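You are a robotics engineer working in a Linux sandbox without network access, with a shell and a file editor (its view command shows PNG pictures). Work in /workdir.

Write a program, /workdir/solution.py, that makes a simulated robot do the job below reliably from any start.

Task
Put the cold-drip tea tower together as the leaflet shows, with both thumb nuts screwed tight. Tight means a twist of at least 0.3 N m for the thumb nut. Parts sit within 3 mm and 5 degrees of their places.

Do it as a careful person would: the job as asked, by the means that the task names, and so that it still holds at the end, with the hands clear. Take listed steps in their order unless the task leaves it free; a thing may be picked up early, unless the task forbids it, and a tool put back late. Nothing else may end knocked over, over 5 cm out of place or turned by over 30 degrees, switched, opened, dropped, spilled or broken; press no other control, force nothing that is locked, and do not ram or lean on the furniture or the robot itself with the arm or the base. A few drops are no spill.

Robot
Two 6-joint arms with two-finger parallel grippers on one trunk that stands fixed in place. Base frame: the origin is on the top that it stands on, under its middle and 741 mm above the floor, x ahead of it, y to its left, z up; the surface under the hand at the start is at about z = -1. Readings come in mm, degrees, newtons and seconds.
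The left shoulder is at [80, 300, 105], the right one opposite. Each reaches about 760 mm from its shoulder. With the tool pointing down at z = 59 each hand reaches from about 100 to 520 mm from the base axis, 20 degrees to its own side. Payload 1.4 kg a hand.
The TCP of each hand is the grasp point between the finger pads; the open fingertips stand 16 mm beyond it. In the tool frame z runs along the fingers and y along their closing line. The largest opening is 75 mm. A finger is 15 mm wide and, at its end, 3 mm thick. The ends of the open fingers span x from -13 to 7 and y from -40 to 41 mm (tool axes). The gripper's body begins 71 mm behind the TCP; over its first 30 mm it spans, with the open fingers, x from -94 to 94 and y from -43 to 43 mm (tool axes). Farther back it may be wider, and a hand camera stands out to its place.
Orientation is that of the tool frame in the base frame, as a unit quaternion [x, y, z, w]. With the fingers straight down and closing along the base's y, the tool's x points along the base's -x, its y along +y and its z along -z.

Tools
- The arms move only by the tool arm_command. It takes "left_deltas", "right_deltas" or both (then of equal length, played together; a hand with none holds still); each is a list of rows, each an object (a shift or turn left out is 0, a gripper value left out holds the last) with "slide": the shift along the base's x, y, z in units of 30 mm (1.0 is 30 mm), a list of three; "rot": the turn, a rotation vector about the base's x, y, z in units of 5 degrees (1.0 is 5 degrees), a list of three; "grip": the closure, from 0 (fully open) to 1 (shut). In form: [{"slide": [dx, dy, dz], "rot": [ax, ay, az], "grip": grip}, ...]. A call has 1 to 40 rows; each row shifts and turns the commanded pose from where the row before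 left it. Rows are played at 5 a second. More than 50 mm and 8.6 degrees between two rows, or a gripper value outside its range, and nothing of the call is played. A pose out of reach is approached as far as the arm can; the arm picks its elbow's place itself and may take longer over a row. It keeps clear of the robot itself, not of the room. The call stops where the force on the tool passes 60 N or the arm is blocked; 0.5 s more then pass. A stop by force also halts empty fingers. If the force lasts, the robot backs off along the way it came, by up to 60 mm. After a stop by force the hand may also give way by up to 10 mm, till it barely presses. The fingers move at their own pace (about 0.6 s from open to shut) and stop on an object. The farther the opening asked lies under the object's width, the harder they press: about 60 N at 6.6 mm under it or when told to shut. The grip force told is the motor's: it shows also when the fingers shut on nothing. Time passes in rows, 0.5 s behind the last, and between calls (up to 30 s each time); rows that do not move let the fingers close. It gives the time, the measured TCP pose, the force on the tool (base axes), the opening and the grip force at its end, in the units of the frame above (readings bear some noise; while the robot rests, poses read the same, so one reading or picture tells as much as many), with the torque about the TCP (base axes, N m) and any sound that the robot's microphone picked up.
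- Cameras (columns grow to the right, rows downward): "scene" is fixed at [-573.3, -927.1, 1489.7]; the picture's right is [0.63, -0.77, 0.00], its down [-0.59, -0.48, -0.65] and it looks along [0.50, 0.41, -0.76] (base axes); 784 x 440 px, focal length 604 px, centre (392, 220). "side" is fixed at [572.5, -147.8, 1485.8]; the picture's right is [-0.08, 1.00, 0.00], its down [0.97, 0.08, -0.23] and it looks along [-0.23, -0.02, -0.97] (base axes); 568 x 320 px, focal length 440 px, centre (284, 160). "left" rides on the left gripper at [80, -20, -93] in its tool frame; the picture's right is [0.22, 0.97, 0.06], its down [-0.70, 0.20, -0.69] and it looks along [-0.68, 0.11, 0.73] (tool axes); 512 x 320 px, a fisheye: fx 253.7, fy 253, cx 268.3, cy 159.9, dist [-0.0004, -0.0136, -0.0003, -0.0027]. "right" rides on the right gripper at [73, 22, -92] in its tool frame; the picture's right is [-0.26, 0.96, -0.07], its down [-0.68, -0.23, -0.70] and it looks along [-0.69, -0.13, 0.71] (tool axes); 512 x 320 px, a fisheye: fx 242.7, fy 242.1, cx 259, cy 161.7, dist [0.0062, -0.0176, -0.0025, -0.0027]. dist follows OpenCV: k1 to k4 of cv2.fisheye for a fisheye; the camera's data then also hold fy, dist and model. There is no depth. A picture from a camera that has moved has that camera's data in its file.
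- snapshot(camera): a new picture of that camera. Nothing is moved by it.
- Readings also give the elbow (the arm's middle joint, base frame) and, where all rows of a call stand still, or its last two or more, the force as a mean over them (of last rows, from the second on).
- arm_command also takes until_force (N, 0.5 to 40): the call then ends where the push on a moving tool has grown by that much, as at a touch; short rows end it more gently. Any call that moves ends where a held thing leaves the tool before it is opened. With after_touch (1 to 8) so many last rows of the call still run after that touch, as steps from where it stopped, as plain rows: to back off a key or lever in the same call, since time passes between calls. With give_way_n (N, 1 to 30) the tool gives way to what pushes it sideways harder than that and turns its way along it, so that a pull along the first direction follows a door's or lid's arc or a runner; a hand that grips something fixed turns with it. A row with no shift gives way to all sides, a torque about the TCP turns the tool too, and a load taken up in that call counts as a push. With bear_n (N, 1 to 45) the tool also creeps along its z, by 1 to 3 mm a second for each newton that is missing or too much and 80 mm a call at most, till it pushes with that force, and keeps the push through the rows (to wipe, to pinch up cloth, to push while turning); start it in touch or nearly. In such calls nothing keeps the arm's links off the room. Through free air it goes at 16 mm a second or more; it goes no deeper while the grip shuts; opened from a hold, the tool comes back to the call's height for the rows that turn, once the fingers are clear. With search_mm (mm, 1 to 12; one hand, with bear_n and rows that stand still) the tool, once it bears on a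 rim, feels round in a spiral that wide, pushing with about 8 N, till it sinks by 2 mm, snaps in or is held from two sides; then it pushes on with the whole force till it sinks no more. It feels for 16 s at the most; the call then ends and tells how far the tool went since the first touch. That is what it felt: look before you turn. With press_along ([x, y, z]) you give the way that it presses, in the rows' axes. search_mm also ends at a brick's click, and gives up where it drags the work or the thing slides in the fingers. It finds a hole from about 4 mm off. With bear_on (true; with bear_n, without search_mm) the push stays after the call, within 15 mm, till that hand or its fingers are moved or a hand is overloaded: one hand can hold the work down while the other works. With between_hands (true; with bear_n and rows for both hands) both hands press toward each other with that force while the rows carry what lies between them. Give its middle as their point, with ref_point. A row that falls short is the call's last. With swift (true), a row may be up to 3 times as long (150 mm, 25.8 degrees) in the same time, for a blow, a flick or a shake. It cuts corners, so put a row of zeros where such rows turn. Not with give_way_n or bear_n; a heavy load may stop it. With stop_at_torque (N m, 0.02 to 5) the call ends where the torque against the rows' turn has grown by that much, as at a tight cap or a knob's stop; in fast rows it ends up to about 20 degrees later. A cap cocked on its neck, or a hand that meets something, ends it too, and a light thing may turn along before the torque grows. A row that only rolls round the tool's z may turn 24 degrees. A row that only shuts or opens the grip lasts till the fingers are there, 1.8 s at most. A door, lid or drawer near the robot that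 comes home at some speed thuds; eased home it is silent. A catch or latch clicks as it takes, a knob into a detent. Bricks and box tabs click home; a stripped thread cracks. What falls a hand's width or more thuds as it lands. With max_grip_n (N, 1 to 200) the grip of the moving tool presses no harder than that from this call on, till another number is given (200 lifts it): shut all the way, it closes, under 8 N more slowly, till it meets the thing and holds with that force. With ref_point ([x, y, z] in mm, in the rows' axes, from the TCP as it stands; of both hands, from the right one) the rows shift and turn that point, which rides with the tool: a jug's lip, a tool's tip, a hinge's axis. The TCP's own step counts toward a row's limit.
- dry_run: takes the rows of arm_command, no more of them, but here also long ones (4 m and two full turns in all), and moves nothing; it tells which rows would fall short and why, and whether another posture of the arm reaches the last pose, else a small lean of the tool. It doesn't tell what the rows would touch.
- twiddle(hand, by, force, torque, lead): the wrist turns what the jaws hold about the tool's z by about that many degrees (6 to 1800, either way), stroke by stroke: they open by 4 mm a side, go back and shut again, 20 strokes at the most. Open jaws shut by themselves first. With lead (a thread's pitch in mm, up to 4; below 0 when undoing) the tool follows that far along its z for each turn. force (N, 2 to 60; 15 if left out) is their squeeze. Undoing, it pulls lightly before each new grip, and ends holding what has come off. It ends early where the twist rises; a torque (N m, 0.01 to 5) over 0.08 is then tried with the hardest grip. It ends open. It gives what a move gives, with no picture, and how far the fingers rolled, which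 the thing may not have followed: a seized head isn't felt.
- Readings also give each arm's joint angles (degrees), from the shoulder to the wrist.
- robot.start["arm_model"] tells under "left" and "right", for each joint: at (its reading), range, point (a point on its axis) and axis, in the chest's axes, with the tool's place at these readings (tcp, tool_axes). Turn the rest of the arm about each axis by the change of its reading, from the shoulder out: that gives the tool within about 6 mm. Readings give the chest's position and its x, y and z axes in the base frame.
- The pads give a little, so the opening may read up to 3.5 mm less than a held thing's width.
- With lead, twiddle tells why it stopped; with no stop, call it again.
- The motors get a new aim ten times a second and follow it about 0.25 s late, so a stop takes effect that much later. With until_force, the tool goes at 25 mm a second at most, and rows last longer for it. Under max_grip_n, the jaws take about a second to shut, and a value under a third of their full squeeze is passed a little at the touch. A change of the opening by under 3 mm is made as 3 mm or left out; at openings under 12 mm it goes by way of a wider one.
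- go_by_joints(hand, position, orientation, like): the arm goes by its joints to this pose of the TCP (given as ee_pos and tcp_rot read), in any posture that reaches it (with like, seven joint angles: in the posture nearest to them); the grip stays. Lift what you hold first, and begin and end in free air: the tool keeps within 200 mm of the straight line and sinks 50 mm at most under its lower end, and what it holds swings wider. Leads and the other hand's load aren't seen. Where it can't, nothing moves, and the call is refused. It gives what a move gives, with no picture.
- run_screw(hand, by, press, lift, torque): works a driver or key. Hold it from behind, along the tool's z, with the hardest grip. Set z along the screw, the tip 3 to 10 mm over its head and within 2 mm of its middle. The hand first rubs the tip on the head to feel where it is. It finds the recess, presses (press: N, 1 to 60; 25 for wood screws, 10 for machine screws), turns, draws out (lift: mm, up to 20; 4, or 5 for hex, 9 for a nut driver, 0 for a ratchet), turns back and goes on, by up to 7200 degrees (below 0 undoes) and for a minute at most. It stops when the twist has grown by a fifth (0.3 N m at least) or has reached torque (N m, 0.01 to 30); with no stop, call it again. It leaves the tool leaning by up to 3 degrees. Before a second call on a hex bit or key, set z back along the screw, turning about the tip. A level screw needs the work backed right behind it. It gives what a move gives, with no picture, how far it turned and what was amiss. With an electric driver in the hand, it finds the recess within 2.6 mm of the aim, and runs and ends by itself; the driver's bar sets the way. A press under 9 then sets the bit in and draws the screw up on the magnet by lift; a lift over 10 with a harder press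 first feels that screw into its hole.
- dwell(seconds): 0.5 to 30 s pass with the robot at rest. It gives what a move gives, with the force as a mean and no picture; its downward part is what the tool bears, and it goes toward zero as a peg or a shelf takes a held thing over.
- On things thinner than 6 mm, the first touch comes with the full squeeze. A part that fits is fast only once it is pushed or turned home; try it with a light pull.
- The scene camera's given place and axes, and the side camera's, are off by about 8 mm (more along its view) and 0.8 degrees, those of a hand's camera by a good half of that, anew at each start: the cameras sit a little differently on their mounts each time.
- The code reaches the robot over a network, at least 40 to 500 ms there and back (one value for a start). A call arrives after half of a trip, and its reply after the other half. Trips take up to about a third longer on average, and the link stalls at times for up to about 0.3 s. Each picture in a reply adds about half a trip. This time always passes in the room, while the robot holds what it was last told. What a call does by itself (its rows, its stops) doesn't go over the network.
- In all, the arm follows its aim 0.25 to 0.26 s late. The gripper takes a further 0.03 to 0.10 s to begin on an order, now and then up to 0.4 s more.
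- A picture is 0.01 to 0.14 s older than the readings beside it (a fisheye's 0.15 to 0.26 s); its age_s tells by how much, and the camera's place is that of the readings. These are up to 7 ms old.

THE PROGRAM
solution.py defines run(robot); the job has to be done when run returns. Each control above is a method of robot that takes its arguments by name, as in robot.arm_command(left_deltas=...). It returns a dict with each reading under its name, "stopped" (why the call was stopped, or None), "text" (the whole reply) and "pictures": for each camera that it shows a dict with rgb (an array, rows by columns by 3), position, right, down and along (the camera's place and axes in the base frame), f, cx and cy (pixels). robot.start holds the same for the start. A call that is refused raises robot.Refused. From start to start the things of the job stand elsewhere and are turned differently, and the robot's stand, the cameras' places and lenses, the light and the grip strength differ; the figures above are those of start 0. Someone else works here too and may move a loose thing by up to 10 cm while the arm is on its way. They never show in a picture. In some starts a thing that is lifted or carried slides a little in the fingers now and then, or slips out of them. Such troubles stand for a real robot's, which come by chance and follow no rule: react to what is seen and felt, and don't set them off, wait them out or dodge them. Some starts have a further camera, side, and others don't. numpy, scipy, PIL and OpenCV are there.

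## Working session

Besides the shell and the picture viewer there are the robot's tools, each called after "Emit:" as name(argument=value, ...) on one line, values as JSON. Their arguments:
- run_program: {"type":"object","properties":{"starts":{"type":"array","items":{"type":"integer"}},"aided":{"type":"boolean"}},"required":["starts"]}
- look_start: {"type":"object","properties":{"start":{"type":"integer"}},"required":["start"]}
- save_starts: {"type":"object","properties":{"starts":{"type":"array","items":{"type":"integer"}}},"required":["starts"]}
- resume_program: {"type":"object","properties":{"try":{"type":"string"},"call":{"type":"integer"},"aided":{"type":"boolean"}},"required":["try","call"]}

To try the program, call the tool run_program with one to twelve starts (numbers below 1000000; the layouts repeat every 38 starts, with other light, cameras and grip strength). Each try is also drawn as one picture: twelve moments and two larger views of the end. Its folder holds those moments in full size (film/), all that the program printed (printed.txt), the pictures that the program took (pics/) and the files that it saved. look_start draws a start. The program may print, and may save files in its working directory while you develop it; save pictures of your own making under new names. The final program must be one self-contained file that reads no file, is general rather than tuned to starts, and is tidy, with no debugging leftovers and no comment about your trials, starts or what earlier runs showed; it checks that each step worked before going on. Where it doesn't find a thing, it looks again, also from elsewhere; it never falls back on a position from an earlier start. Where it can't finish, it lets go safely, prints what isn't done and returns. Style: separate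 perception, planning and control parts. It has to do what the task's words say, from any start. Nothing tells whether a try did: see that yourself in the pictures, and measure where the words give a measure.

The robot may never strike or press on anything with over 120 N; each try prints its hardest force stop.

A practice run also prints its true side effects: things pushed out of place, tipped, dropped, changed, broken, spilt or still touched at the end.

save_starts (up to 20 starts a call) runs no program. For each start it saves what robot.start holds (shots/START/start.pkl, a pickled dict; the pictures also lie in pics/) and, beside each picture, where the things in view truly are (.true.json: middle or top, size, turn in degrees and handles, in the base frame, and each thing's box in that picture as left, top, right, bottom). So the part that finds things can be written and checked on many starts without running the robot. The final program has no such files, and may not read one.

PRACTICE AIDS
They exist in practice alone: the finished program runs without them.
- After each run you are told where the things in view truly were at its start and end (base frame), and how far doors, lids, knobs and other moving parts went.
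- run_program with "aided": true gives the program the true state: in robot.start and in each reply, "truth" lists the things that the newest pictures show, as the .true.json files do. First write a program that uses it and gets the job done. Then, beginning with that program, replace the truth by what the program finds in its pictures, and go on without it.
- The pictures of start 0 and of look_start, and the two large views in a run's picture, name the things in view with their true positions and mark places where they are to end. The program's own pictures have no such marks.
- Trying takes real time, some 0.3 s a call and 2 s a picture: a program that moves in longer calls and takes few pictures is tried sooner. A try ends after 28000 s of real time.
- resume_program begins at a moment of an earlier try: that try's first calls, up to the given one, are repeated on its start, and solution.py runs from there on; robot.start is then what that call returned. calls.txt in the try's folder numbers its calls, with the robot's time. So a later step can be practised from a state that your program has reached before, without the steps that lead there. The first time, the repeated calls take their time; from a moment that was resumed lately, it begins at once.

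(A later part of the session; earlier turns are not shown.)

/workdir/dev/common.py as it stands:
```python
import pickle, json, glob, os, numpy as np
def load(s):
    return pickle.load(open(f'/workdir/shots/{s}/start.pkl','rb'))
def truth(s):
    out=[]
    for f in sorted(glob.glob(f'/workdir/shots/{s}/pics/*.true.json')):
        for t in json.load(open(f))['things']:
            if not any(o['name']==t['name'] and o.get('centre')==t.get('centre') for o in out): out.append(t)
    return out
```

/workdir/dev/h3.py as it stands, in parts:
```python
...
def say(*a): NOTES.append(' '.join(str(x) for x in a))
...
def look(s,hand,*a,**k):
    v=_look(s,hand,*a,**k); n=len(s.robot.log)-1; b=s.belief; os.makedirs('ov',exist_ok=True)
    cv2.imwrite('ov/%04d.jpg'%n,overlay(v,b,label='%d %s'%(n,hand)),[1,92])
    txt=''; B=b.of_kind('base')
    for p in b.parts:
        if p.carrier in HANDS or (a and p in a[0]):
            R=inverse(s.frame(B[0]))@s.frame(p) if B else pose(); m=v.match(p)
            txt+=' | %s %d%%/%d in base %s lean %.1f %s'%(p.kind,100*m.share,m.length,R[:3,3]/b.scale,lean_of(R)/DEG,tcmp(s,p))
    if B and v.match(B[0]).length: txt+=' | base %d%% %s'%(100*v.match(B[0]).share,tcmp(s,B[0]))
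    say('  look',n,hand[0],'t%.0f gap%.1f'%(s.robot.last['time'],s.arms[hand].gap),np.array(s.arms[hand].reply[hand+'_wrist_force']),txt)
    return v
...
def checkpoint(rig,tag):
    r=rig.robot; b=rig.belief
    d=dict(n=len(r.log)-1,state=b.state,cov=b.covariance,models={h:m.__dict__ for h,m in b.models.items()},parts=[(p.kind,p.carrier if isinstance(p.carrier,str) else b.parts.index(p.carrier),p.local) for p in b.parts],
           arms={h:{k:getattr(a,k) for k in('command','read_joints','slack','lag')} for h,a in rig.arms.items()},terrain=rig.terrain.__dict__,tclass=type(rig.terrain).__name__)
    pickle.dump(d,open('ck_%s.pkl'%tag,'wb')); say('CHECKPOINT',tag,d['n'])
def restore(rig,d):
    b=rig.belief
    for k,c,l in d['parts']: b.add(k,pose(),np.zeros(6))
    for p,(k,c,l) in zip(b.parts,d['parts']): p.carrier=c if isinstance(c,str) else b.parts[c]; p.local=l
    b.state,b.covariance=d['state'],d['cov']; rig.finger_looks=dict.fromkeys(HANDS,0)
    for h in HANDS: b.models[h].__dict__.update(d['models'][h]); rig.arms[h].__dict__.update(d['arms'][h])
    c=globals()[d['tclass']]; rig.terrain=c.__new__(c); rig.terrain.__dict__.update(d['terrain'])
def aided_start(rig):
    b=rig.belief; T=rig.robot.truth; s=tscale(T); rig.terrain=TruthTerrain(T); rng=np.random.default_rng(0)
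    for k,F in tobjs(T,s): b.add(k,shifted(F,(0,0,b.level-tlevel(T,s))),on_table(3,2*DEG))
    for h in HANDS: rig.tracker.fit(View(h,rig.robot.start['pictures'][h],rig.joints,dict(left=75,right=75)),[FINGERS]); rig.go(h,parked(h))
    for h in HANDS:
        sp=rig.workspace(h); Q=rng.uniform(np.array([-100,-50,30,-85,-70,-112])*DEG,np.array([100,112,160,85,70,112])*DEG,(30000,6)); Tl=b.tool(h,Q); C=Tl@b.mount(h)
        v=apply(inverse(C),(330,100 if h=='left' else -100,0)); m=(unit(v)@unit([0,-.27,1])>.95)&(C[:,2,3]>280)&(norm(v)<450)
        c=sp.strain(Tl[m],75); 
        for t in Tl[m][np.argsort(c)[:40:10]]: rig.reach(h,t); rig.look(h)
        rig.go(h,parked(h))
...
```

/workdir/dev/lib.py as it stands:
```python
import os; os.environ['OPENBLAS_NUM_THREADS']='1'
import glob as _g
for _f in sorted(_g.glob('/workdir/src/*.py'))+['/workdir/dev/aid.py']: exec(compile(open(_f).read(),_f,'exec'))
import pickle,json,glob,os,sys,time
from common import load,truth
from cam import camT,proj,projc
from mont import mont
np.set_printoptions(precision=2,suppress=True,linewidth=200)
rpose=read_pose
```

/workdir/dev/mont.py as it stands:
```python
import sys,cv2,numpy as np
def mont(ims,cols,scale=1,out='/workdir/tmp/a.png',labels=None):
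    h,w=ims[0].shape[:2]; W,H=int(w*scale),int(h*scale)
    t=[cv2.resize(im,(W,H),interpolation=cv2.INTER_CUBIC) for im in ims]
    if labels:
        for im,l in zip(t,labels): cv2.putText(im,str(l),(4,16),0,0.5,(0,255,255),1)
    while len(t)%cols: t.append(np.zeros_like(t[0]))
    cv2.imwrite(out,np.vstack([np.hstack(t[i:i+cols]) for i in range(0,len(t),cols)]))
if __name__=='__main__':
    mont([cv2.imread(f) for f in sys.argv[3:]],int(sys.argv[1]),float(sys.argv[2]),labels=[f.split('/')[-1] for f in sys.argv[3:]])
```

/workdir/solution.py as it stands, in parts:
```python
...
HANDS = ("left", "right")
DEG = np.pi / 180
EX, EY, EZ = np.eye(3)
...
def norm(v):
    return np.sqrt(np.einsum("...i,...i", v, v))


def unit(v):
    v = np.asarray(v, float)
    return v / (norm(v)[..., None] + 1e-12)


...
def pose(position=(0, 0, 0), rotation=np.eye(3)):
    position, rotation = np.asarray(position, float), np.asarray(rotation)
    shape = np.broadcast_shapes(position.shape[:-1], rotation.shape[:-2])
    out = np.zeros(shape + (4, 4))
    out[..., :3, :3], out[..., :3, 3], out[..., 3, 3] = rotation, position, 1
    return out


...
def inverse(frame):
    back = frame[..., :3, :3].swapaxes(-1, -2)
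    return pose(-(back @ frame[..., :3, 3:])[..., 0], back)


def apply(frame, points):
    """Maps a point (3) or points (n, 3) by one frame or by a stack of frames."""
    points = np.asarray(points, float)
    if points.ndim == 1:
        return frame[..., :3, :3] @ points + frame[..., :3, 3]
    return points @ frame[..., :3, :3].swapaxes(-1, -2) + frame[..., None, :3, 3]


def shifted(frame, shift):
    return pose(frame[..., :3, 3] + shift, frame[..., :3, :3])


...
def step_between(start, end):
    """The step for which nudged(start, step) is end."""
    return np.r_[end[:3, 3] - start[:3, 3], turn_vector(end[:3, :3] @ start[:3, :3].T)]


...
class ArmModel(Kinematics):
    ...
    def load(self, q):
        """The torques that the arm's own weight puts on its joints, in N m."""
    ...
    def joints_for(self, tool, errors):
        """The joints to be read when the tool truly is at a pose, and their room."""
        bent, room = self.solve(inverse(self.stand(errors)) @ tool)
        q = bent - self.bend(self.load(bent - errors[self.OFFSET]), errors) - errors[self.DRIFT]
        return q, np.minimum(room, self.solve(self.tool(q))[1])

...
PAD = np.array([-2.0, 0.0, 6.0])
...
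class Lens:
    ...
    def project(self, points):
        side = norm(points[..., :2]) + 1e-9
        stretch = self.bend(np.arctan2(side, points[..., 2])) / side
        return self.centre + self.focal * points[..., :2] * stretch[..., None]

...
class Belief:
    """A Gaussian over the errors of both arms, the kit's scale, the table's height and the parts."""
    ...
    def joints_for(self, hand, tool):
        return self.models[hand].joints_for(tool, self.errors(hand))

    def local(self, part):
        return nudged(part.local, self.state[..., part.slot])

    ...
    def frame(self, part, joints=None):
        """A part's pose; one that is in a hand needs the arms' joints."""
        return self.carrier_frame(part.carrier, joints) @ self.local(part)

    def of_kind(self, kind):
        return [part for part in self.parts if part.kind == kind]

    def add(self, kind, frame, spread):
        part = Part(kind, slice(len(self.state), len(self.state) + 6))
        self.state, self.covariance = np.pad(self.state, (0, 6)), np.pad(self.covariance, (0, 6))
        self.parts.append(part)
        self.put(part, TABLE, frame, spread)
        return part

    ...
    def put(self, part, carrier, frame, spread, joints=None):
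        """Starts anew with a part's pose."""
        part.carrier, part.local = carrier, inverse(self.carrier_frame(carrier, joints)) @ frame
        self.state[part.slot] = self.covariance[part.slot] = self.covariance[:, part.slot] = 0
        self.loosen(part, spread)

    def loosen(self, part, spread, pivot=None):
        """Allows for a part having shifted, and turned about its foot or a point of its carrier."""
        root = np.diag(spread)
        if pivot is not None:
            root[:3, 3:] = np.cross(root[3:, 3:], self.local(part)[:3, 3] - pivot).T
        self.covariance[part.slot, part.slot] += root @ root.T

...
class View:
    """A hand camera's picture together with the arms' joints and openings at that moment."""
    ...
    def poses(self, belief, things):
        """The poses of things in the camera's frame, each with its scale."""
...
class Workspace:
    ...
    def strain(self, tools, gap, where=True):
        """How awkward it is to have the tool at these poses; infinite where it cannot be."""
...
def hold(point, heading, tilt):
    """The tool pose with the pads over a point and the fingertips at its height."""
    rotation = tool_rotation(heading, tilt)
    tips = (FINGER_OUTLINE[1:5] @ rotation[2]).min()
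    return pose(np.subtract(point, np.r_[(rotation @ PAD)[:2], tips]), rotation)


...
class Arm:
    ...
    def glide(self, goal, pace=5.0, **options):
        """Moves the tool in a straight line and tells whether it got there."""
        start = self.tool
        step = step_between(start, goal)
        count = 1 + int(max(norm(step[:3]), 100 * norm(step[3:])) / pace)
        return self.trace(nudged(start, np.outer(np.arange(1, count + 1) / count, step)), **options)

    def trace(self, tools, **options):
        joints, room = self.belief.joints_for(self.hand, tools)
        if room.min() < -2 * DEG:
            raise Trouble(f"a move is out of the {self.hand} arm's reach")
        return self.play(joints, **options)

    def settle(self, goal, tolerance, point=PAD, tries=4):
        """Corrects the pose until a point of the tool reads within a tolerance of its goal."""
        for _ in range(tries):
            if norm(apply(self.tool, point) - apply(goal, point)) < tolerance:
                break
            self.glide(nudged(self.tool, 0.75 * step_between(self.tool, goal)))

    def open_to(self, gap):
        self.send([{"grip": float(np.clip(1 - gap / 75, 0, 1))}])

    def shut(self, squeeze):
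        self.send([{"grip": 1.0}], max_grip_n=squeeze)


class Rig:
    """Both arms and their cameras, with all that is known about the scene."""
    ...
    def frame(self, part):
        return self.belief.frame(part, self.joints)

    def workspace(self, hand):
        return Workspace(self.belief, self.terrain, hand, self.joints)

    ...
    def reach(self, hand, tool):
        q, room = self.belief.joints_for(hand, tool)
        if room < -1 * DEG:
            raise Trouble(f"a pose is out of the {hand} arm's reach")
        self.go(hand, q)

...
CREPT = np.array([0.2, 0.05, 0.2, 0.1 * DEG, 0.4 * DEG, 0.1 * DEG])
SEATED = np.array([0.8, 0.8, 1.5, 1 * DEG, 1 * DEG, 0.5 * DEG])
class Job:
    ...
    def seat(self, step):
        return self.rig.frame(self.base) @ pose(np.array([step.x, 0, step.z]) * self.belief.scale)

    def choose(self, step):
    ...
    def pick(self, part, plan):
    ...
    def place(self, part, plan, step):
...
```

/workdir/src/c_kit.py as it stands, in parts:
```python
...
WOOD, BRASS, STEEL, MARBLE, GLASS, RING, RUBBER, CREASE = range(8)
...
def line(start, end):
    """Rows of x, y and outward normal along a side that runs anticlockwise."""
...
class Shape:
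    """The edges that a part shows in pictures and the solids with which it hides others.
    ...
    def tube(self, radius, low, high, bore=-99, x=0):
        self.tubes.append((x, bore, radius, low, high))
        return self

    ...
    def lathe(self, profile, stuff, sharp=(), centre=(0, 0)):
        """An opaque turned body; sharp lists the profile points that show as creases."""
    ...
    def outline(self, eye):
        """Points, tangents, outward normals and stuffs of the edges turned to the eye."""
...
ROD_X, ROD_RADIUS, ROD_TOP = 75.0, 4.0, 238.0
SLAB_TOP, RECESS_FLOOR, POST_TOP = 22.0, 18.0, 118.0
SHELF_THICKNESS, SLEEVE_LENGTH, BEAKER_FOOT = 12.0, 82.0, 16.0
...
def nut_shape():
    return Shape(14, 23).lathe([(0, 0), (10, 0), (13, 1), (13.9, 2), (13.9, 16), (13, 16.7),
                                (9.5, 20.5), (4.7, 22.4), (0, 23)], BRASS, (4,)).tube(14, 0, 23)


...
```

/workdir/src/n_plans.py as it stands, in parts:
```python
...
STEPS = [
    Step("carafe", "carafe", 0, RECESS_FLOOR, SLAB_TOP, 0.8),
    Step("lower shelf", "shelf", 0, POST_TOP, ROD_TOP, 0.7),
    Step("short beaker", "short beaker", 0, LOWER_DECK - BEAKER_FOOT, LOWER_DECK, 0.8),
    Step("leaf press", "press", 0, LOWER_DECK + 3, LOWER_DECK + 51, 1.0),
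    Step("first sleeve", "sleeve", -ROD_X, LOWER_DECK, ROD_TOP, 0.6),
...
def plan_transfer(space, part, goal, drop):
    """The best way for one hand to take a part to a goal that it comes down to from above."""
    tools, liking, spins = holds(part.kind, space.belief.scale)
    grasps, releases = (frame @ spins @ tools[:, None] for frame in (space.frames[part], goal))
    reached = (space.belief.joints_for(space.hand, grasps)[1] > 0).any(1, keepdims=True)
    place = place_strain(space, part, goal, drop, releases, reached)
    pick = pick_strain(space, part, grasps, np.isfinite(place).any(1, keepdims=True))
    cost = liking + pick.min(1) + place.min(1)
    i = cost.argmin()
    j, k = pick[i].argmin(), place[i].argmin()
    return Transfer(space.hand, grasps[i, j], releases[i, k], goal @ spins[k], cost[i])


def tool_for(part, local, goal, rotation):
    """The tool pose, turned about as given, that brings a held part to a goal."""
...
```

View /workdir/tmp/a.png

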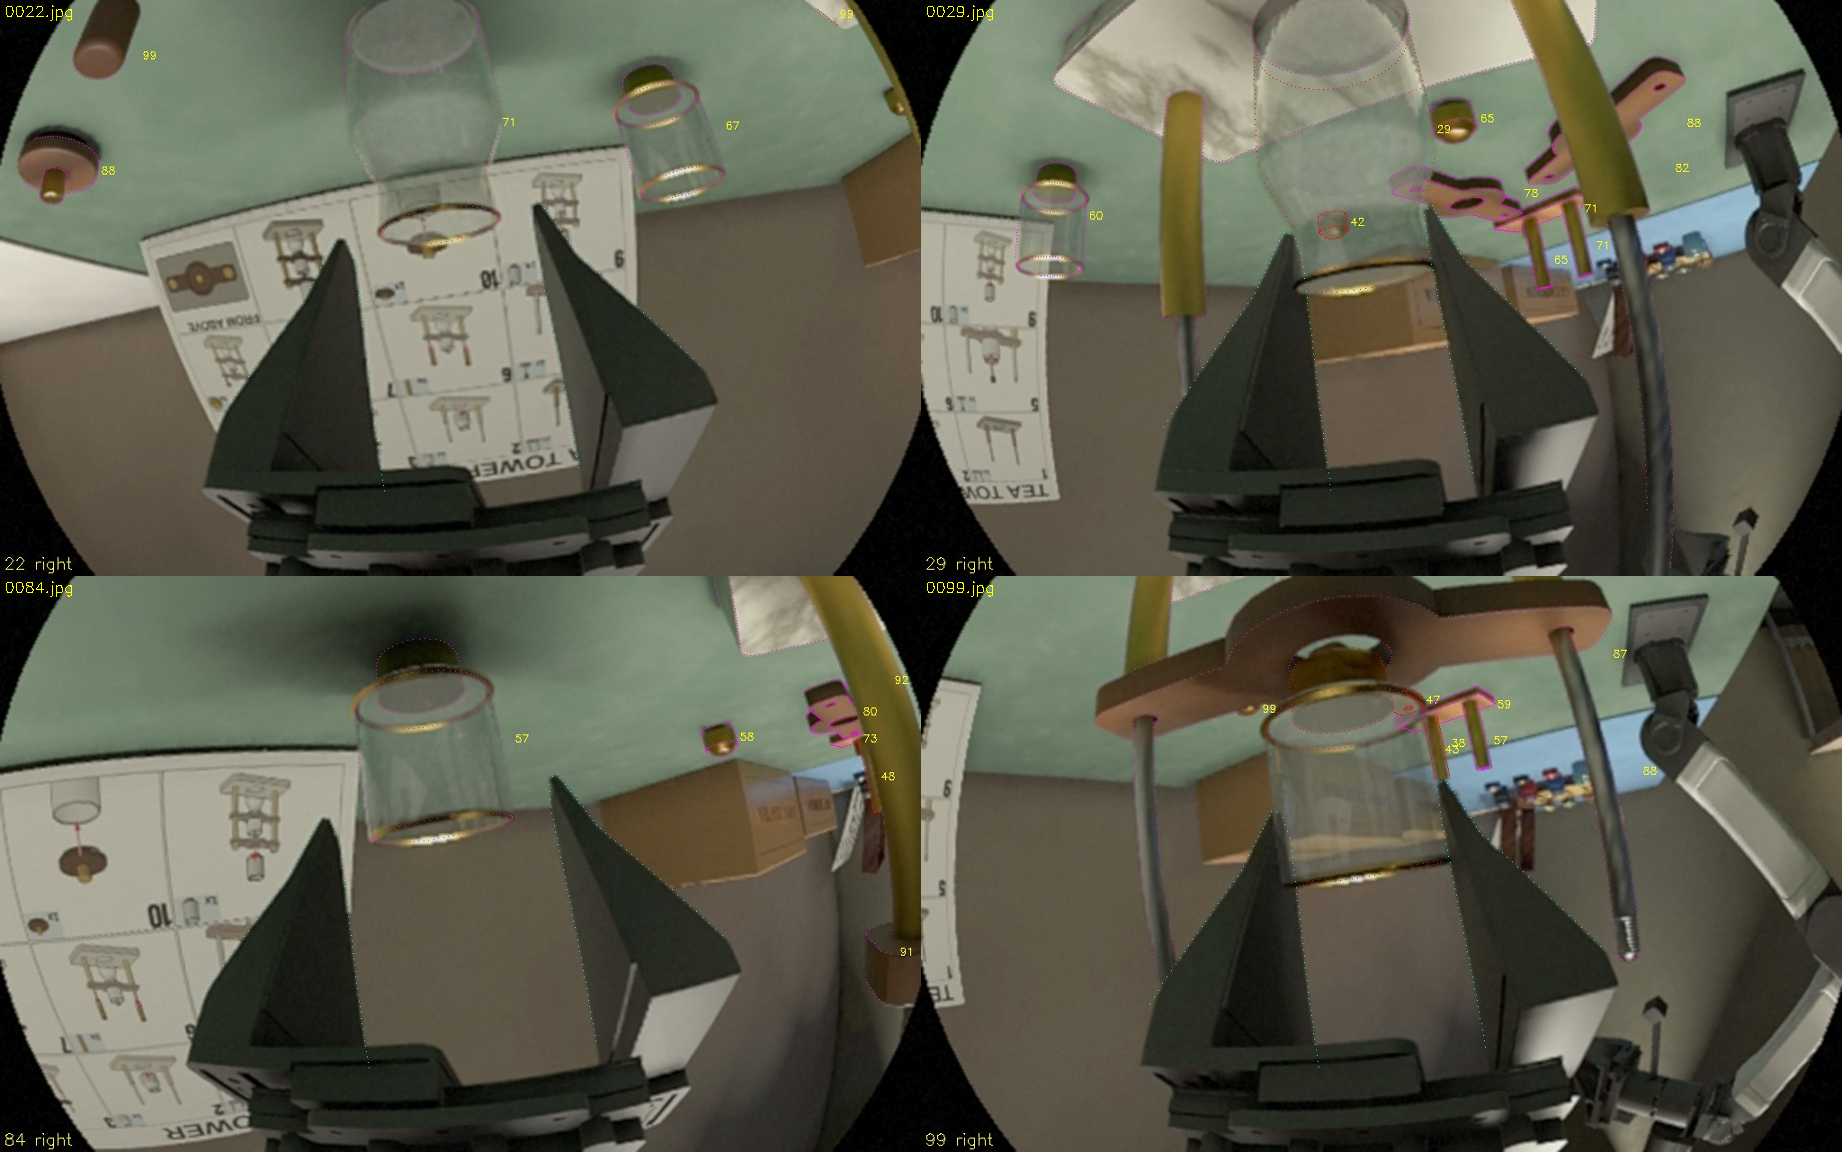

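View /workdir/runs/009_start1/film.png

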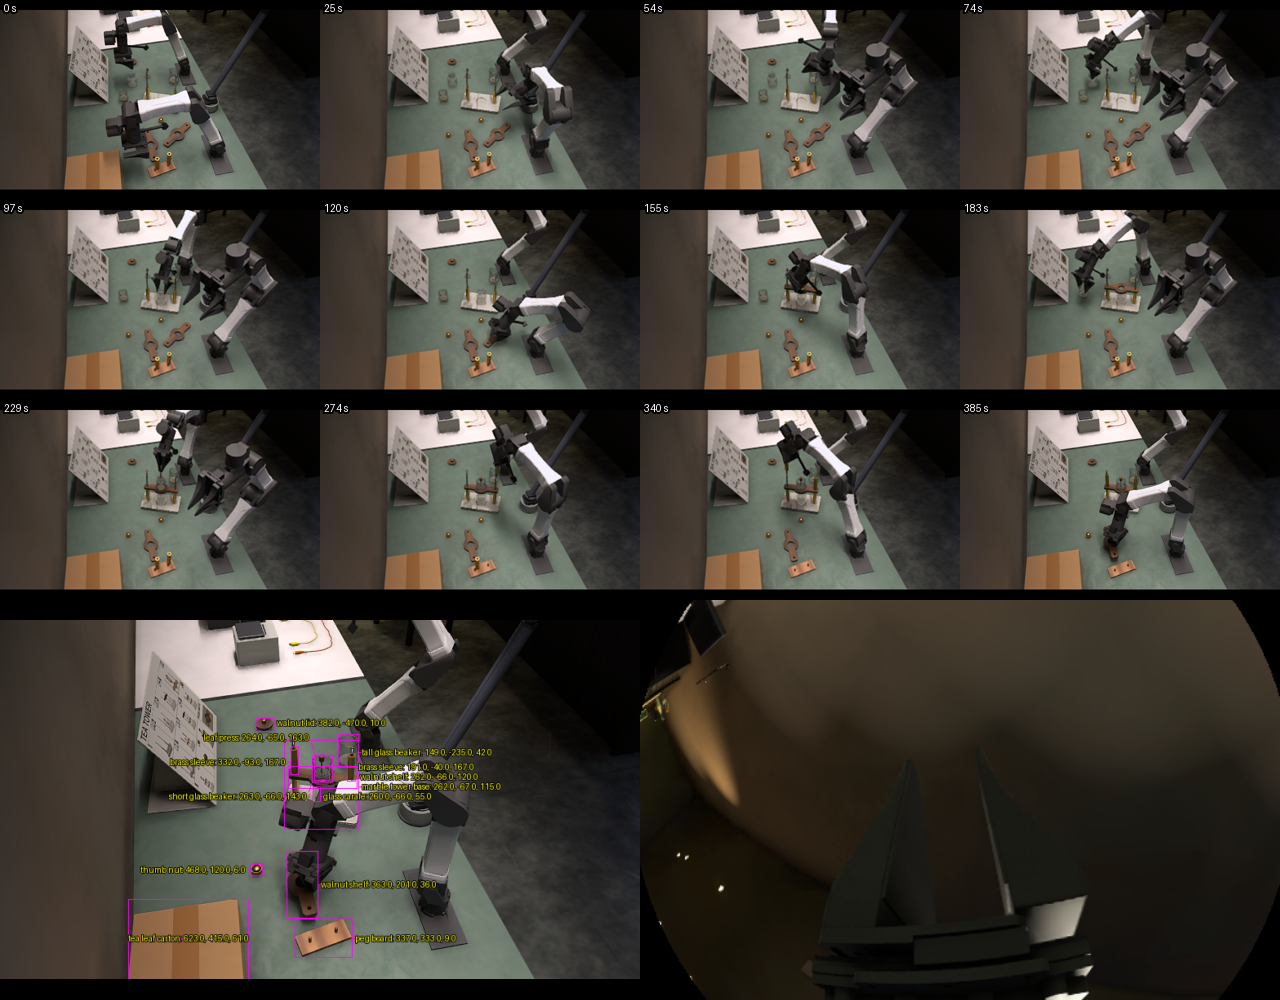

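```bash
cd /workdir && python - <<'E'
import re
p='src/n_plans.py'; s=open(p).read()
s=s.replace("releases[i, k], goal @ spins[k], cost[i])","releases[i, k], goal @ spins[k] @ inverse(spins[j]), cost[i])"); open(p,'w').write(s)
p='src/c_kit.py'; s=open(p).read()
s=s.replace("22.0, 18.0, 118.0","22.0, 16.0, 118.0"); open(p,'w').write(s)
p='dev/h3.py'; s=open(p).read()
s=s.replace("def aided_start(rig):","""def resume(robot,run,tag):
    d=pickle.load(open('/workdir/runs/%s/ck_%s.pkl'%(run,tag),'rb')); L=pickle.load(open('/workdir/runs/%s/log.pkl'%run,'rb'))[:d['n']+1]
    robot.start=L[0][2]; robot.log=[(a,b,{k:v for k,v in c.items() if k!='pictures' or not i}) for i,(a,b,c) in enumerate(L)]; rig=Rig(robot); restore(rig,d)
    robot.last=[o for _,_,o in L if 'left_ee_pos' in o][-1]; robot.truth=[o.get('truth',[]) for _,_,o in L][-1]
    for h in HANDS: rig.arms[h].reply=robot.last
    return rig
def aided_start(rig):""")
open(p,'w').write(s)
E
cat > dev/e4.py <<'E'
def main(robot):
    rig=resume(robot,'009_start1','6'); job=Job(rig); b=rig.belief
    step=STEPS[6]; plan,part=job.choose(step); job.pick(part,plan); job.place(part,plan,step); checkpoint(rig,'7')
    step=STEPS[7]; plan,part=job.choose(step); say(step.name,plan.hand,'tilt %.0f cost %.1f'%(-np.arcsin(plan.grasp[2,0])/DEG,plan.cost)); job.pick(part,plan)
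    hand=plan.hand; arm=rig.arms[hand]
    def tool_at(h): return tool_for(part,b.local(part),shifted(job.seat(step),h*EZ),plan.release[:3,:3])
    rig.reach(hand,tool_at(14))
    for attempt in range(6):
        b.loosen(part,CREPT,PAD); rig.look(hand)
        if attempt and norm((inverse(job.seat(step))@rig.frame(part))[:2,3])<.6: break
        arm.glide(tool_at(7),2); arm.settle(tool_at(7),.6,b.local(part)[:3,3])
    checkpoint(rig,'nut')
    for h in (3,1,-1,-3,-5,-7,-9):
        arm.glide(tool_at(h),2); b.loosen(part,CREPT,PAD); rig.look(hand); say(h,[t for t in robot.truth if t['name']=='thumb nut'])
        if (inverse(job.seat(step))@rig.frame(part))[2,3]>h+3: break
    checkpoint(rig,'nut2')
E
cat src/*.py dev/aid.py dev/h3.py dev/e4.py > solution.py; sed -n 218,225p runs/009_start1/calls.txt | cut -c1-150
```

```text
218 362.5 s snapshot
219 363.9 s arm_command
220 366.3 s arm_command
221 366.8 s snapshot
222 368.2 s arm_command
223 373.6 s arm_command
224 374.2 s snapshot
225 376.5 s arm_command
```

Emit:
resume_program(try="009_start1", call=221, aided=true)

```text
start 1: the program ran to its end; ended at 461 s after 69 calls; force stops 0; side effects: drip nut0 is still touched; picture: runs/010_start1/film.png
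truly, at the start (base frame, mm): marble tower base middle [262.0, -67.0, 115.0], turned -21.0 degrees; glass carafe middle [403.0, -258.0, 39.0], turned -67.0 degrees; walnut shelf middle [220.0, 162.0, 1.0], turned 36.0 degrees; walnut shelf middle [365.0, 197.0, 1.0], turned -88.0 degrees; short glass beaker middle [468.0, -138.0, 28.0], turned 105.0 degrees; tall glass beaker middle [149.0, -235.0, 42.0], turned -99.0 degrees; leaf press middle [301.0, -315.0, 28.0], turned -162.0 degrees; walnut lid middle [382.0, -470.0, 10.0], turned 74.0 degrees; brass sleeve middle [299.0, 314.0, 46.0], turned 60.0 degrees; brass sleeve middle [355.0, 328.0, 46.0], turned -54.0 degrees; thumb nut middle [468.0, 120.0, 6.0], turned 4.0 degrees; thumb nut middle [286.0, 57.0, 6.0], turned 111.0 degrees; peg board middle [337.0, 333.0, 9.0], turned -79.0 degrees; leaflet middle [645.0, -344.0, 128.0], turned -93.0 degrees; tea leaf carton middle [623.0, 415.0, 61.0], turned -91.0 degrees
truly, at the end (base frame, mm): marble tower base middle [261.0, -67.0, 115.0], turned -21.0 degrees; glass carafe middle [260.0, -67.0, 55.0], turned -14.0 degrees; walnut shelf middle [261.0, -66.0, 120.0], turned -21.0 degrees; walnut shelf middle [261.0, -67.0, 214.0], turned 159.0 degrees; short glass beaker middle [262.0, -66.0, 143.0], turned 136.0 degrees; tall glass beaker middle [149.0, -235.0, 42.0], turned -99.0 degrees; leaf press middle [263.0, -66.0, 163.0], turned -149.0 degrees; walnut lid middle [382.0, -470.0, 10.0], turned 74.0 degrees; brass sleeve middle [191.0, -40.0, 167.0], turned -60.0 degrees; brass sleeve middle [331.0, -93.0, 167.0], turned -156.0 degrees; thumb nut middle [190.0, -39.0, 239.0], turned -51.0 degrees; thumb nut middle [286.0, 57.0, 6.0], turned 111.0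 degrees
```

```bash
cd /workdir && cut -c1-330 runs/010_start1/notes.txt; head -3 runs/010_start1/calls.txt; tail -3 runs/010_start1/calls.txt; python dev/mont.py 2 0.9 $(ls runs/010_start1/ov/*.jpg | tail -9 | sed -n '1p;3p;6p;9p')
```

```text
  look 224 l t374 gap35.4 [-1.3 -0.3  1.0]  | shelf 98%/768 in base [  1.6 280.4  -0.2] lean 0.0 err[-0.2  0.2 -0.1]
  look 226 l t377 gap35.4 [-0.7 -0.4  2.7]  | shelf 97%/784 in base [  1.6 280.3  -0.3] lean 0.0 err[-0.2  0.1 -0.1]
  look 228 l t380 gap35.4 [-0.8 -1.7  1.6] 
  look 231 l t384 gap20.8 [ 0.1  0.1 -4.1]  | shelf 88%/692 in base [ -0.9 281.4  34.8] lean 0.4 err[-0.2  0.1  0.3]
  look 233 l t393 gap20.8 [ 4.3 -4.7  3.7]  | shelf 91%/686 in base [ -1.2   1.4 246.7] lean 0.6 err[0.1 0.3 0.9] tilt1 | base 89% err[-0.2  0.6 -0.0]
  look 239 l t399 gap20.8 [-1.3  2.4 -3.2]  | shelf 93%/686 in base [ -1.1  -0.1 240.0] lean 0.4 err[-0.3 -0.1  0.2] tilt1 | base 88% err[-0.1  0.6 -0.0]
  look 245 l t404 gap20.8 [-3.8  4.9 -7.5]  | shelf 93%/686 in base [  0.5  -0.4 240.7] lean 0.3 err[ 0.1 -0.1 -0.2] tilt1 | base 91% err[-0.2  0.6 -0.0]
  look 250 l t408 gap20.8 [ 1.3 -1.4  1.9]  | shelf 94%/686 in base [  0.1   0.5 240.9] lean 0.2 err[-0.0 -0.1  0.1] tilt1 | base 93% err[-0.2  0.6 -0.0]
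  look 252 l t410 gap20.8 [ 4.2 -6.3  4.7]  | shelf 94%/686 in base [ -0.6   0.3 227.8] lean 0.6 err[ 0.3 -0.1  0.9] tilt1 | base 93% err[-0.2  0.6 -0.0]
  look 254 l t413 gap20.8 [ 4.0 -5.9  7.3]  | shelf 95%/618 in base [  0.4  -1.2 211.7] lean 0.2 err[-0.4 -0.7  0.6] | base 85% err[-0.3  0.6 -0.0]
  look 257 l t417 gap30.0 [-3.7  4.1 -5.2]  | shelf 91%/703 in base [ -0.2  -0.8 211.8] lean 0.2 err[ 0.2 -0.2  0.7] | base 89% err[ 0.7  0.5 -0.0]
CHECKPOINT 7 257
first thumb nut left tilt 35 cost 1.6
  look 260 l t424 gap47.8 [ 5.4 -2.3  0.5]  | nut 76%/193 in base [124.8 246.2  -0.3] lean 0.0 err[0.6 0.2 0.4]
  look 262 l t427 gap47.8 [-4.4  1.7 -0.2]  | nut 65%/214 in base [124.7 245.8  -0.3] lean 0.0 err[ 0.4 -0.1  0.4]
  look 264 l t429 gap47.8 [-6.5  2.6  0.4] 
  look 271 l t437 gap25.4 [ 0.3 -0.1 -3.8]  | nut 67%/119 in base [123.6 246.1  32.7] lean 0.8 err[ 1.3 -0.4  0.6] tilt1
  look 273 l t443 gap25.4 [ 2.5 -4.6  4.1]  | nut 59%/119 in base [-75.6   0.8 247.6] lean 0.4 err[ 0.4 -0.7  0.3] tilt2 | base 69% err[ 0.4  0.4 -0.0]
  look 278 l t448 gap25.4 [-1.4  5.6 -6.6]  | nut 53%/115 in base [-74.4   0.0 239.9] lean 0.1 err[ 0.2 -0.8  0.6] tilt2 | base 79% err[ 0.4  0.3 -0.0]
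CHECKPOINT nut 278
  look 280 l t450 gap25.4 [ 2.1 -4.2  5.7]  | nut 56%/118 in base [-74.1  -0.3 238.0] lean 0.2 err[ 0.3 -1.1  0.7] tilt2 | base 78% err[ 0.4  0.3 -0.0]
3 [{'name': 'thumb nut', 'centre': [191.0, -39.0, 246.0], 'size': [28.0, 28.0, 23.0], 'yaw': -51.0, 'tilt': 2, 'foot_top_z': [234.0, 258.0]}, {'name': 'thumb nut', 'centre': [286.0, 57.0, 6.0], 'size': [28.0, 28.0, 23.0], 'yaw': 111.0, 'tilt': 0, 'foot_top_z': [-5.0, 18.0]}]
  look 282 l t452 gap25.4 [ 3.2 -5.7  4.3]  | nut 55%/118 in base [-74.2  -1.5 234.7] lean 0.5 err[ 0.8 -1.2  0.3] tilt2 | base 80% err[ 0.3  0.3 -0.0]
1 [{'name': 'thumb nut', 'centre': [190.0, -40.0, 243.0], 'size': [28.0, 28.0, 23.0], 'yaw': -51.0, 'tilt': 2, 'foot_top_z': [231.0, 255.0]}, {'name': 'thumb nut', 'centre': [286.0, 57.0, 6.0], 'size': [28.0, 28.0, 23.0], 'yaw': 111.0, 'tilt': 0, 'foot_top_z': [-5.0, 18.0]}]
  look 284 l t454 gap25.4 [ 1.5 -4.4  3.5]  | nut 59%/115 in base [-73.7  -1.5 233.1] lean 0.5 err[ 1.2 -1.3  0.7] tilt2 | base 81% err[ 0.4  0.3 -0.0]
-1 [{'name': 'thumb nut', 'centre': [190.0, -40.0, 241.0], 'size': [28.0, 28.0, 23.0], 'yaw': -51.0, 'tilt': 2, 'foot_top_z': [229.0, 253.0]}, {'name': 'thumb nut', 'centre': [286.0, 57.0, 6.0], 'size': [28.0, 28.0, 23.0], 'yaw': 111.0, 'tilt': 0, 'foot_top_z': [-5.0, 18.0]}]
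  look 286 l t456 gap25.4 [-1.9  2.6 -5.0]  | nut 60%/117 in base [-73.7  -1.6 233.4] lean 0.5 err[ 1.2 -2.3  0.0] tilt2 | base 80% err[ 0.3  0.3 -0.0]
-3 [{'name': 'thumb nut', 'centre': [190.0, -39.0, 242.0], 'size': [28.0, 28.0, 23.0], 'yaw': -51.0, 'tilt': 2, 'foot_top_z': [229.0, 254.0]}, {'name': 'thumb nut', 'centre': [286.0, 57.0, 6.0], 'size': [28.0, 28.0, 23.0], 'yaw': 111.0, 'tilt': 0, 'foot_top_z': [-5.0, 18.0]}]
  look 288 l t458 gap25.4 [-2.5  3.7 -3.1]  | nut 58%/115 in base [-73.6  -1.8 231.2] lean 1.1 err[ 1.3 -2.4  0.8] | base 79% err[ 0.3  0.4 -0.0]
-5 [{'name': 'thumb nut', 'centre': [190.0, -39.0, 239.0], 'size': [28.0, 28.0, 23.0], 'yaw': -51.0, 'tilt': 0, 'foot_top_z': [228.0, 251.0]}, {'name': 'thumb nut', 'centre': [286.0, 57.0, 6.0], 'size': [28.0, 28.0, 23.0], 'yaw': 111.0, 'tilt': 0, 'foot_top_z': [-5.0, 18.0]}]
  look 290 l t460 gap25.4 [-0.1 -1.5 11.2]  | nut 62%/120 in base [-73.3  -2.1 231.0] lean 1.7 err[ 1.4 -2.7  0.6] | base 78% err[ 0.3  0.4 -0.0]
-7 [{'name': 'thumb nut', 'centre': [190.0, -39.0, 239.0], 'size': [28.0, 28.0, 23.0], 'yaw': -51.0, 'tilt': 0, 'foot_top_z': [228.0, 251.0]}, {'name': 'thumb nut', 'centre': [286.0, 57.0, 6.0], 'size': [28.0, 28.0, 23.0], 'yaw': 111.0, 'tilt': 0, 'foot_top_z': [-5.0, 18.0]}]
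CHECKPOINT nut2 290
real 147.4798583984375
1 4.2 s arm_command
2 8.4 s arm_command
3 13.6 s arm_command
288 458.9 s snapshot
289 460.5 s arm_command
290 461.0 s snapshot
```

View /workdir/tmp/a.png

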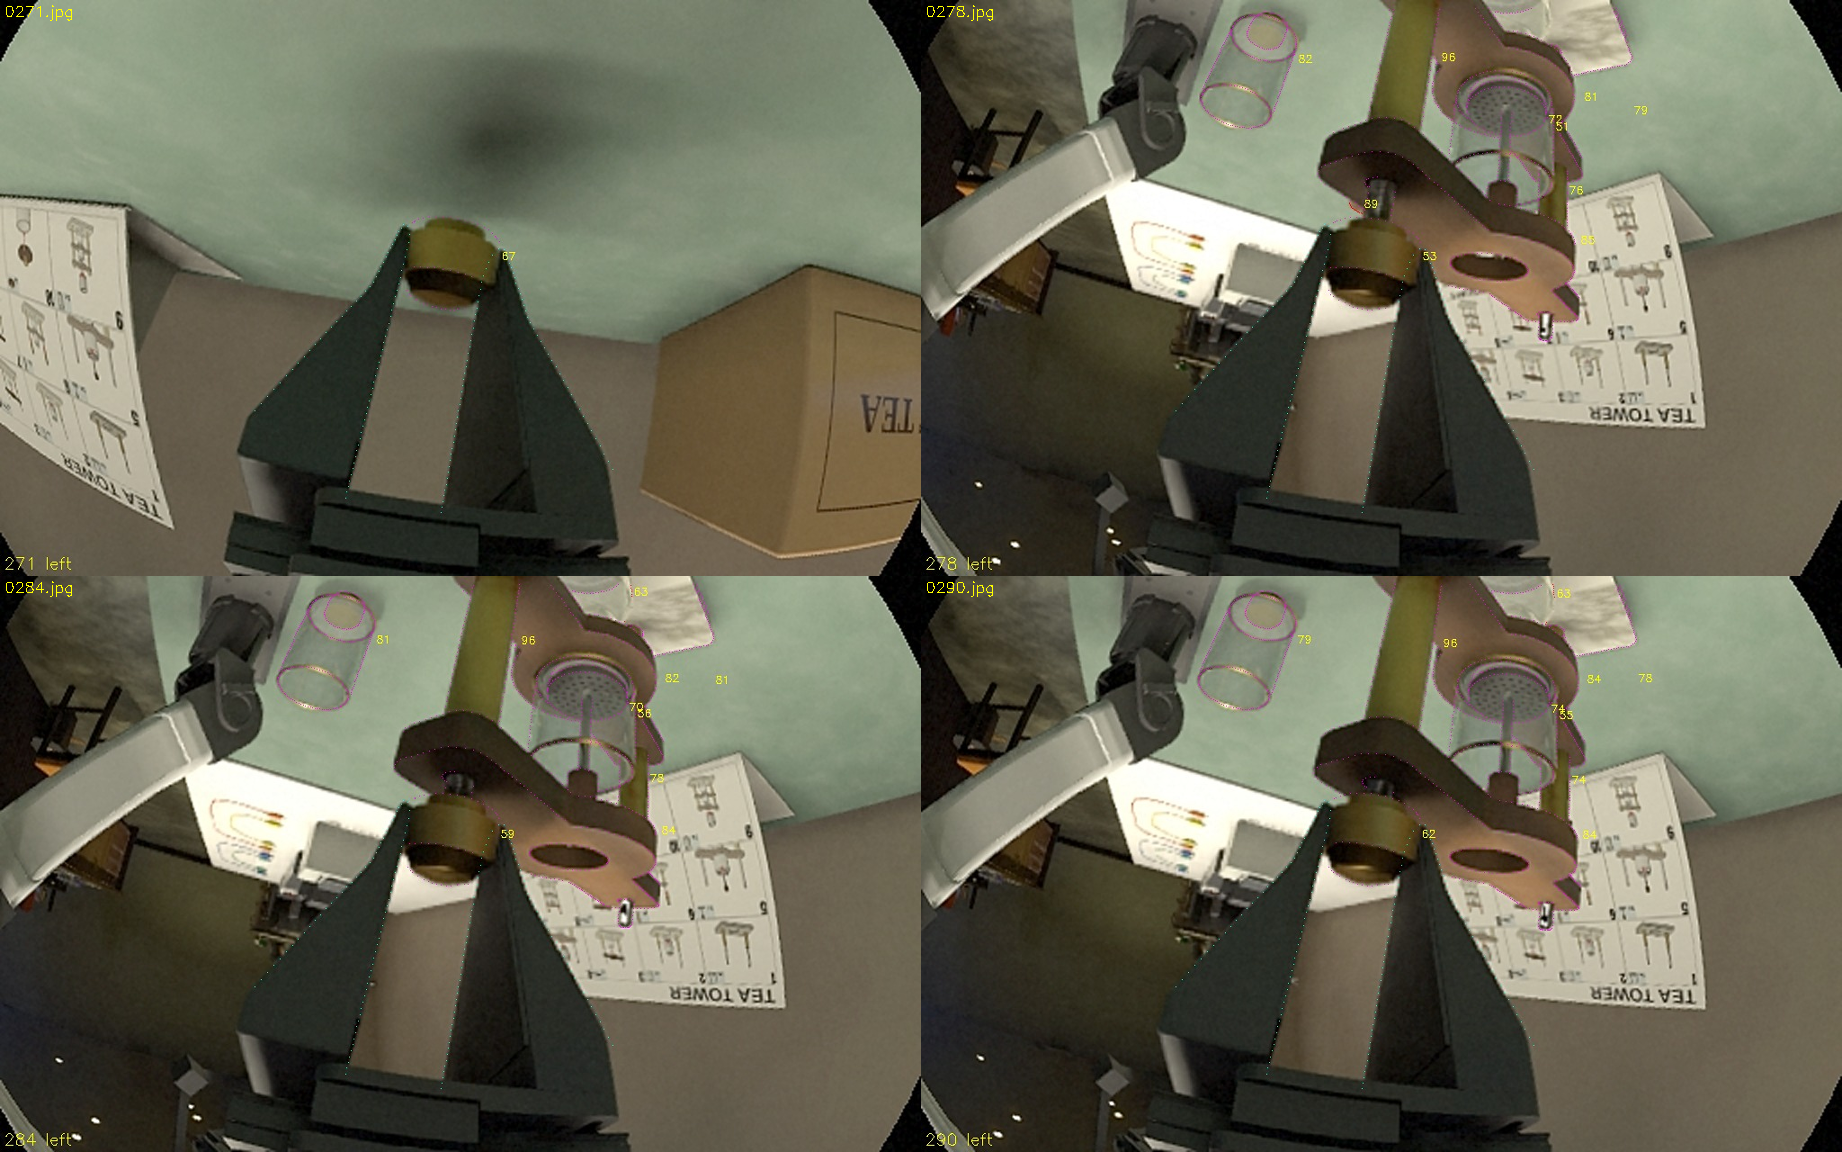

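```bash
cd /workdir && python - <<'E'
p='dev/h3.py'; s=open(p).read()
s=s.replace("    txt=''; B=b.of_kind('base')\n","    txt=''; B=b.of_kind('base'); s.robot.log[-1][2]['rec']=dict(hand=hand,joints=v.joints,gaps=v.gaps,state=b.state.copy(),parts=[(p.kind,p.carrier if isinstance(p.carrier,str) else b.parts.index(p.carrier),p.local) for p in b.parts])\n")
s=s.replace("robot.log=[(a,b,{k:v for k,v in c.items() if k!='pictures' or not i}) for i,(a,b,c) in enumerate(L)]","robot.log=L")
open(p,'w').write(s)
E
cat >> dev/lib.py <<'E'
def getlog(run): return pickle.load(open(f'/workdir/runs/{run}/log.pkl','rb'))
def recview(L,n):
    o=L[n][2]; d=o['rec']; b=Belief(L[0][2])
    for k,c,l in d['parts']: b.add(k,pose(),np.zeros(6))
    for p,(k,c,l) in zip(b.parts,d['parts']): p.carrier=c if isinstance(c,str) else b.parts[c]; p.local=l
    b.state=d['state'].copy(); b.covariance*=0
    return b,View(d['hand'],o['pictures'][d['hand']],d['joints'],d['gaps'])
def profile(b,v,part,R,z0,z1,k=12):
    F,s=v.poses(b,[part])[part]; eye=inverse(F)[:3,3]; side=unit(np.cross(EZ,eye))
    x,z=np.meshgrid(np.arange(-R,R,1/k),np.arange(z1,z0,-1/k)); P=x[...,None]*side+z[...,None]*EZ
    u=v.lens.project(apply(F,P.reshape(-1,3)*s)).reshape(x.shape+(2,)).astype(np.float32)
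    im=cv2.remap(np.clip(255*(v.picture.rgb[...,::-1]/255.)**.7,0,255).astype(np.uint8),u,None,cv2.INTER_CUBIC)
    pts=part.shape.outline(eye/s)[0]; n=unit(eye*[1,1,0]); e=eye/s; t=(-e@n)/((pts-e)@n); q=e+t[:,None]*(pts-e)
    for p in q: cv2.circle(im,(int((p@side+R)*k),int((z1-p[2])*k)),1,(255,0,255),-1)
    for zz in range(int(np.ceil(z0/5)*5),int(z1),5): cv2.line(im,(0,int((z1-zz)*k)),(8,int((z1-zz)*k)),(0,255,255)); cv2.putText(im,str(zz),(10,int((z1-zz)*k)+4),0,.35,(0,255,255))
    return im
E
cat > dev/e5.py <<'E'
def tn(robot): 
    t=max([t for t in robot.truth if t['name']=='thumb nut'],key=lambda t:t['centre'][2]); bb=[t for t in robot.truth if 'base' in t['name']]
    return 'nut %s yaw %s tilt %s'%(t['centre'],t['yaw'],t['tilt'])+(' base %s %s'%(bb[0]['centre'],bb[0]['yaw']) if bb else '')
def main(robot):
    rig=resume(robot,'010_start1','nut2'); job=Job(rig); b=rig.belief
    step=STEPS[7]; hand='left'; arm=rig.arms[hand]; part=[p for p in b.parts if p.carrier==hand][0]
    arm.glide(shifted(arm.tool,1*EZ)); arm.open_to(40); say(tn(robot))
    b.put(part,job.base,shifted(job.seat(step),-3*EZ),SEATED); rig.look(hand,[part])
    for stroke in range(14):
        F=rig.frame(part); sp=rig.workspace(hand); H=np.arange(-180,180,2.5)*DEG; best=None
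        for tilt in np.array([25,30,35,40,45,50,55])*DEG:
            T=np.array([hold(apply(F,(0,0,4)),h,tilt) for h in H]); ok=np.isfinite(sp.strain(T,40))&(b.joints_for(hand,T)[1]>2*DEG)
            if stroke==0: say(round(tilt/DEG),''.join('.#'[int(o)] for o in ok))
            lab,n=ndimage.label(ok)
            for l in range(1,n+1):
                if best is None or (lab==l).sum()>len(best): best=T[lab==l][::-1]
        T=best
        i=int(np.argmin([norm(step_between(t,arm.tool)[3:]) for t in T])); arm.glide(T[i],8); arm.trace(T[:i+1][::2][::-1]); rig.look(hand); arm.settle(T[0],.8); arm.shut(200); say('stroke',stroke,len(T)*2.5,'gap',arm.gap,tn(robot))
        for c in np.array_split(T[::2],4):
            arm.trace(c); say('   ',np.array(arm.reply[hand+'_wrist_force']),100*np.array(arm.reply[hand+'_moment']),step_between(arm.tool,c[-1])/[1,1,1,DEG,DEG,DEG],tn(robot))
            if abs(arm.reply[hand+'_moment'][2])>.9: break
        arm.open_to(40); b.loosen(part,np.array([0,0,1,0,0,0])); rig.look(hand,[part]); checkpoint(rig,'s%d'%stroke)
E
python - <<'E'
p='/workdir/src/c_kit.py'; s=open(p).read()
s=s.replace("""    return Shape(14, 23).lathe([(0, 0), (10, 0), (13, 1), (13.9, 2), (13.9, 16), (13, 16.7),
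                                (9.5, 20.5), (4.7, 22.4), (0, 23)], BRASS, (4,)).tube(14, 0, 23)""","""    shape = Shape(14, 23).lathe([(0, 0), (9, 0), (9, 4)], BRASS).tube(14, 0, 23)
    return shape.lathe([(0, 4), (13.9, 4), (13.9, 16), (12.7, 16.4), (9.5, 20.5), (4.7, 22.4), (0, 23)],
                       BRASS, (2,))""")
open(p,'w').write(s)
E
cat src/*.py dev/aid.py dev/h3.py dev/e5.py > solution.py
```

```text
(no output)
```

Emit:
resume_program(try="010_start1", call=290, aided=true)

```text
start 1: the program ran to its end; ended at 713 s after 174 calls; force stops 0; side effects: the hand isn't clear of drip base; picture: runs/011_start1/film.png
truly, at the start (base frame, mm): marble tower base middle [262.0, -67.0, 115.0], turned -21.0 degrees; glass carafe middle [403.0, -258.0, 39.0], turned -67.0 degrees; walnut shelf middle [220.0, 162.0, 1.0], turned 36.0 degrees; walnut shelf middle [365.0, 197.0, 1.0], turned -88.0 degrees; short glass beaker middle [468.0, -138.0, 28.0], turned 105.0 degrees; tall glass beaker middle [149.0, -235.0, 42.0], turned -99.0 degrees; leaf press middle [301.0, -315.0, 28.0], turned -162.0 degrees; walnut lid middle [382.0, -470.0, 10.0], turned 74.0 degrees; brass sleeve middle [299.0, 314.0, 46.0], turned 60.0 degrees; brass sleeve middle [355.0, 328.0, 46.0], turned -54.0 degrees; thumb nut middle [468.0, 120.0, 6.0], turned 4.0 degrees; thumb nut middle [286.0, 57.0, 6.0], turned 111.0 degrees; peg board middle [337.0, 333.0, 9.0], turned -79.0 degrees; leaflet middle [645.0, -344.0, 128.0], turned -93.0 degrees; tea leaf carton middle [623.0, 415.0, 61.0], turned -91.0 degrees
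truly, at the end (base frame, mm): marble tower base middle [260.0, -67.0, 115.0], turned -21.0 degrees; glass carafe middle [259.0, -66.0, 55.0], turned -14.0 degrees; walnut shelf middle [261.0, -66.0, 120.0], turned -21.0 degrees; walnut shelf middle [260.0, -67.0, 214.0], turned 159.0 degrees; short glass beaker middle [262.0, -66.0, 143.0], turned 136.0 degrees; tall glass beaker middle [149.0, -235.0, 42.0], turned -99.0 degrees; leaf press middle [263.0, -66.0, 163.0], turned -149.0 degrees; walnut lid middle [382.0, -470.0, 10.0], turned 74.0 degrees; brass sleeve middle [190.0, -40.0, 167.0], turned -60.0 degrees; brass sleeve middle [331.0, -94.0, 167.0], turned -156.0 degrees; thumb nut middle [190.0, -39.0, 235.0], turned 117.0 degrees; thumb nut middle [286.0, 57.0, 6.0], turned 111.0 degrees
```

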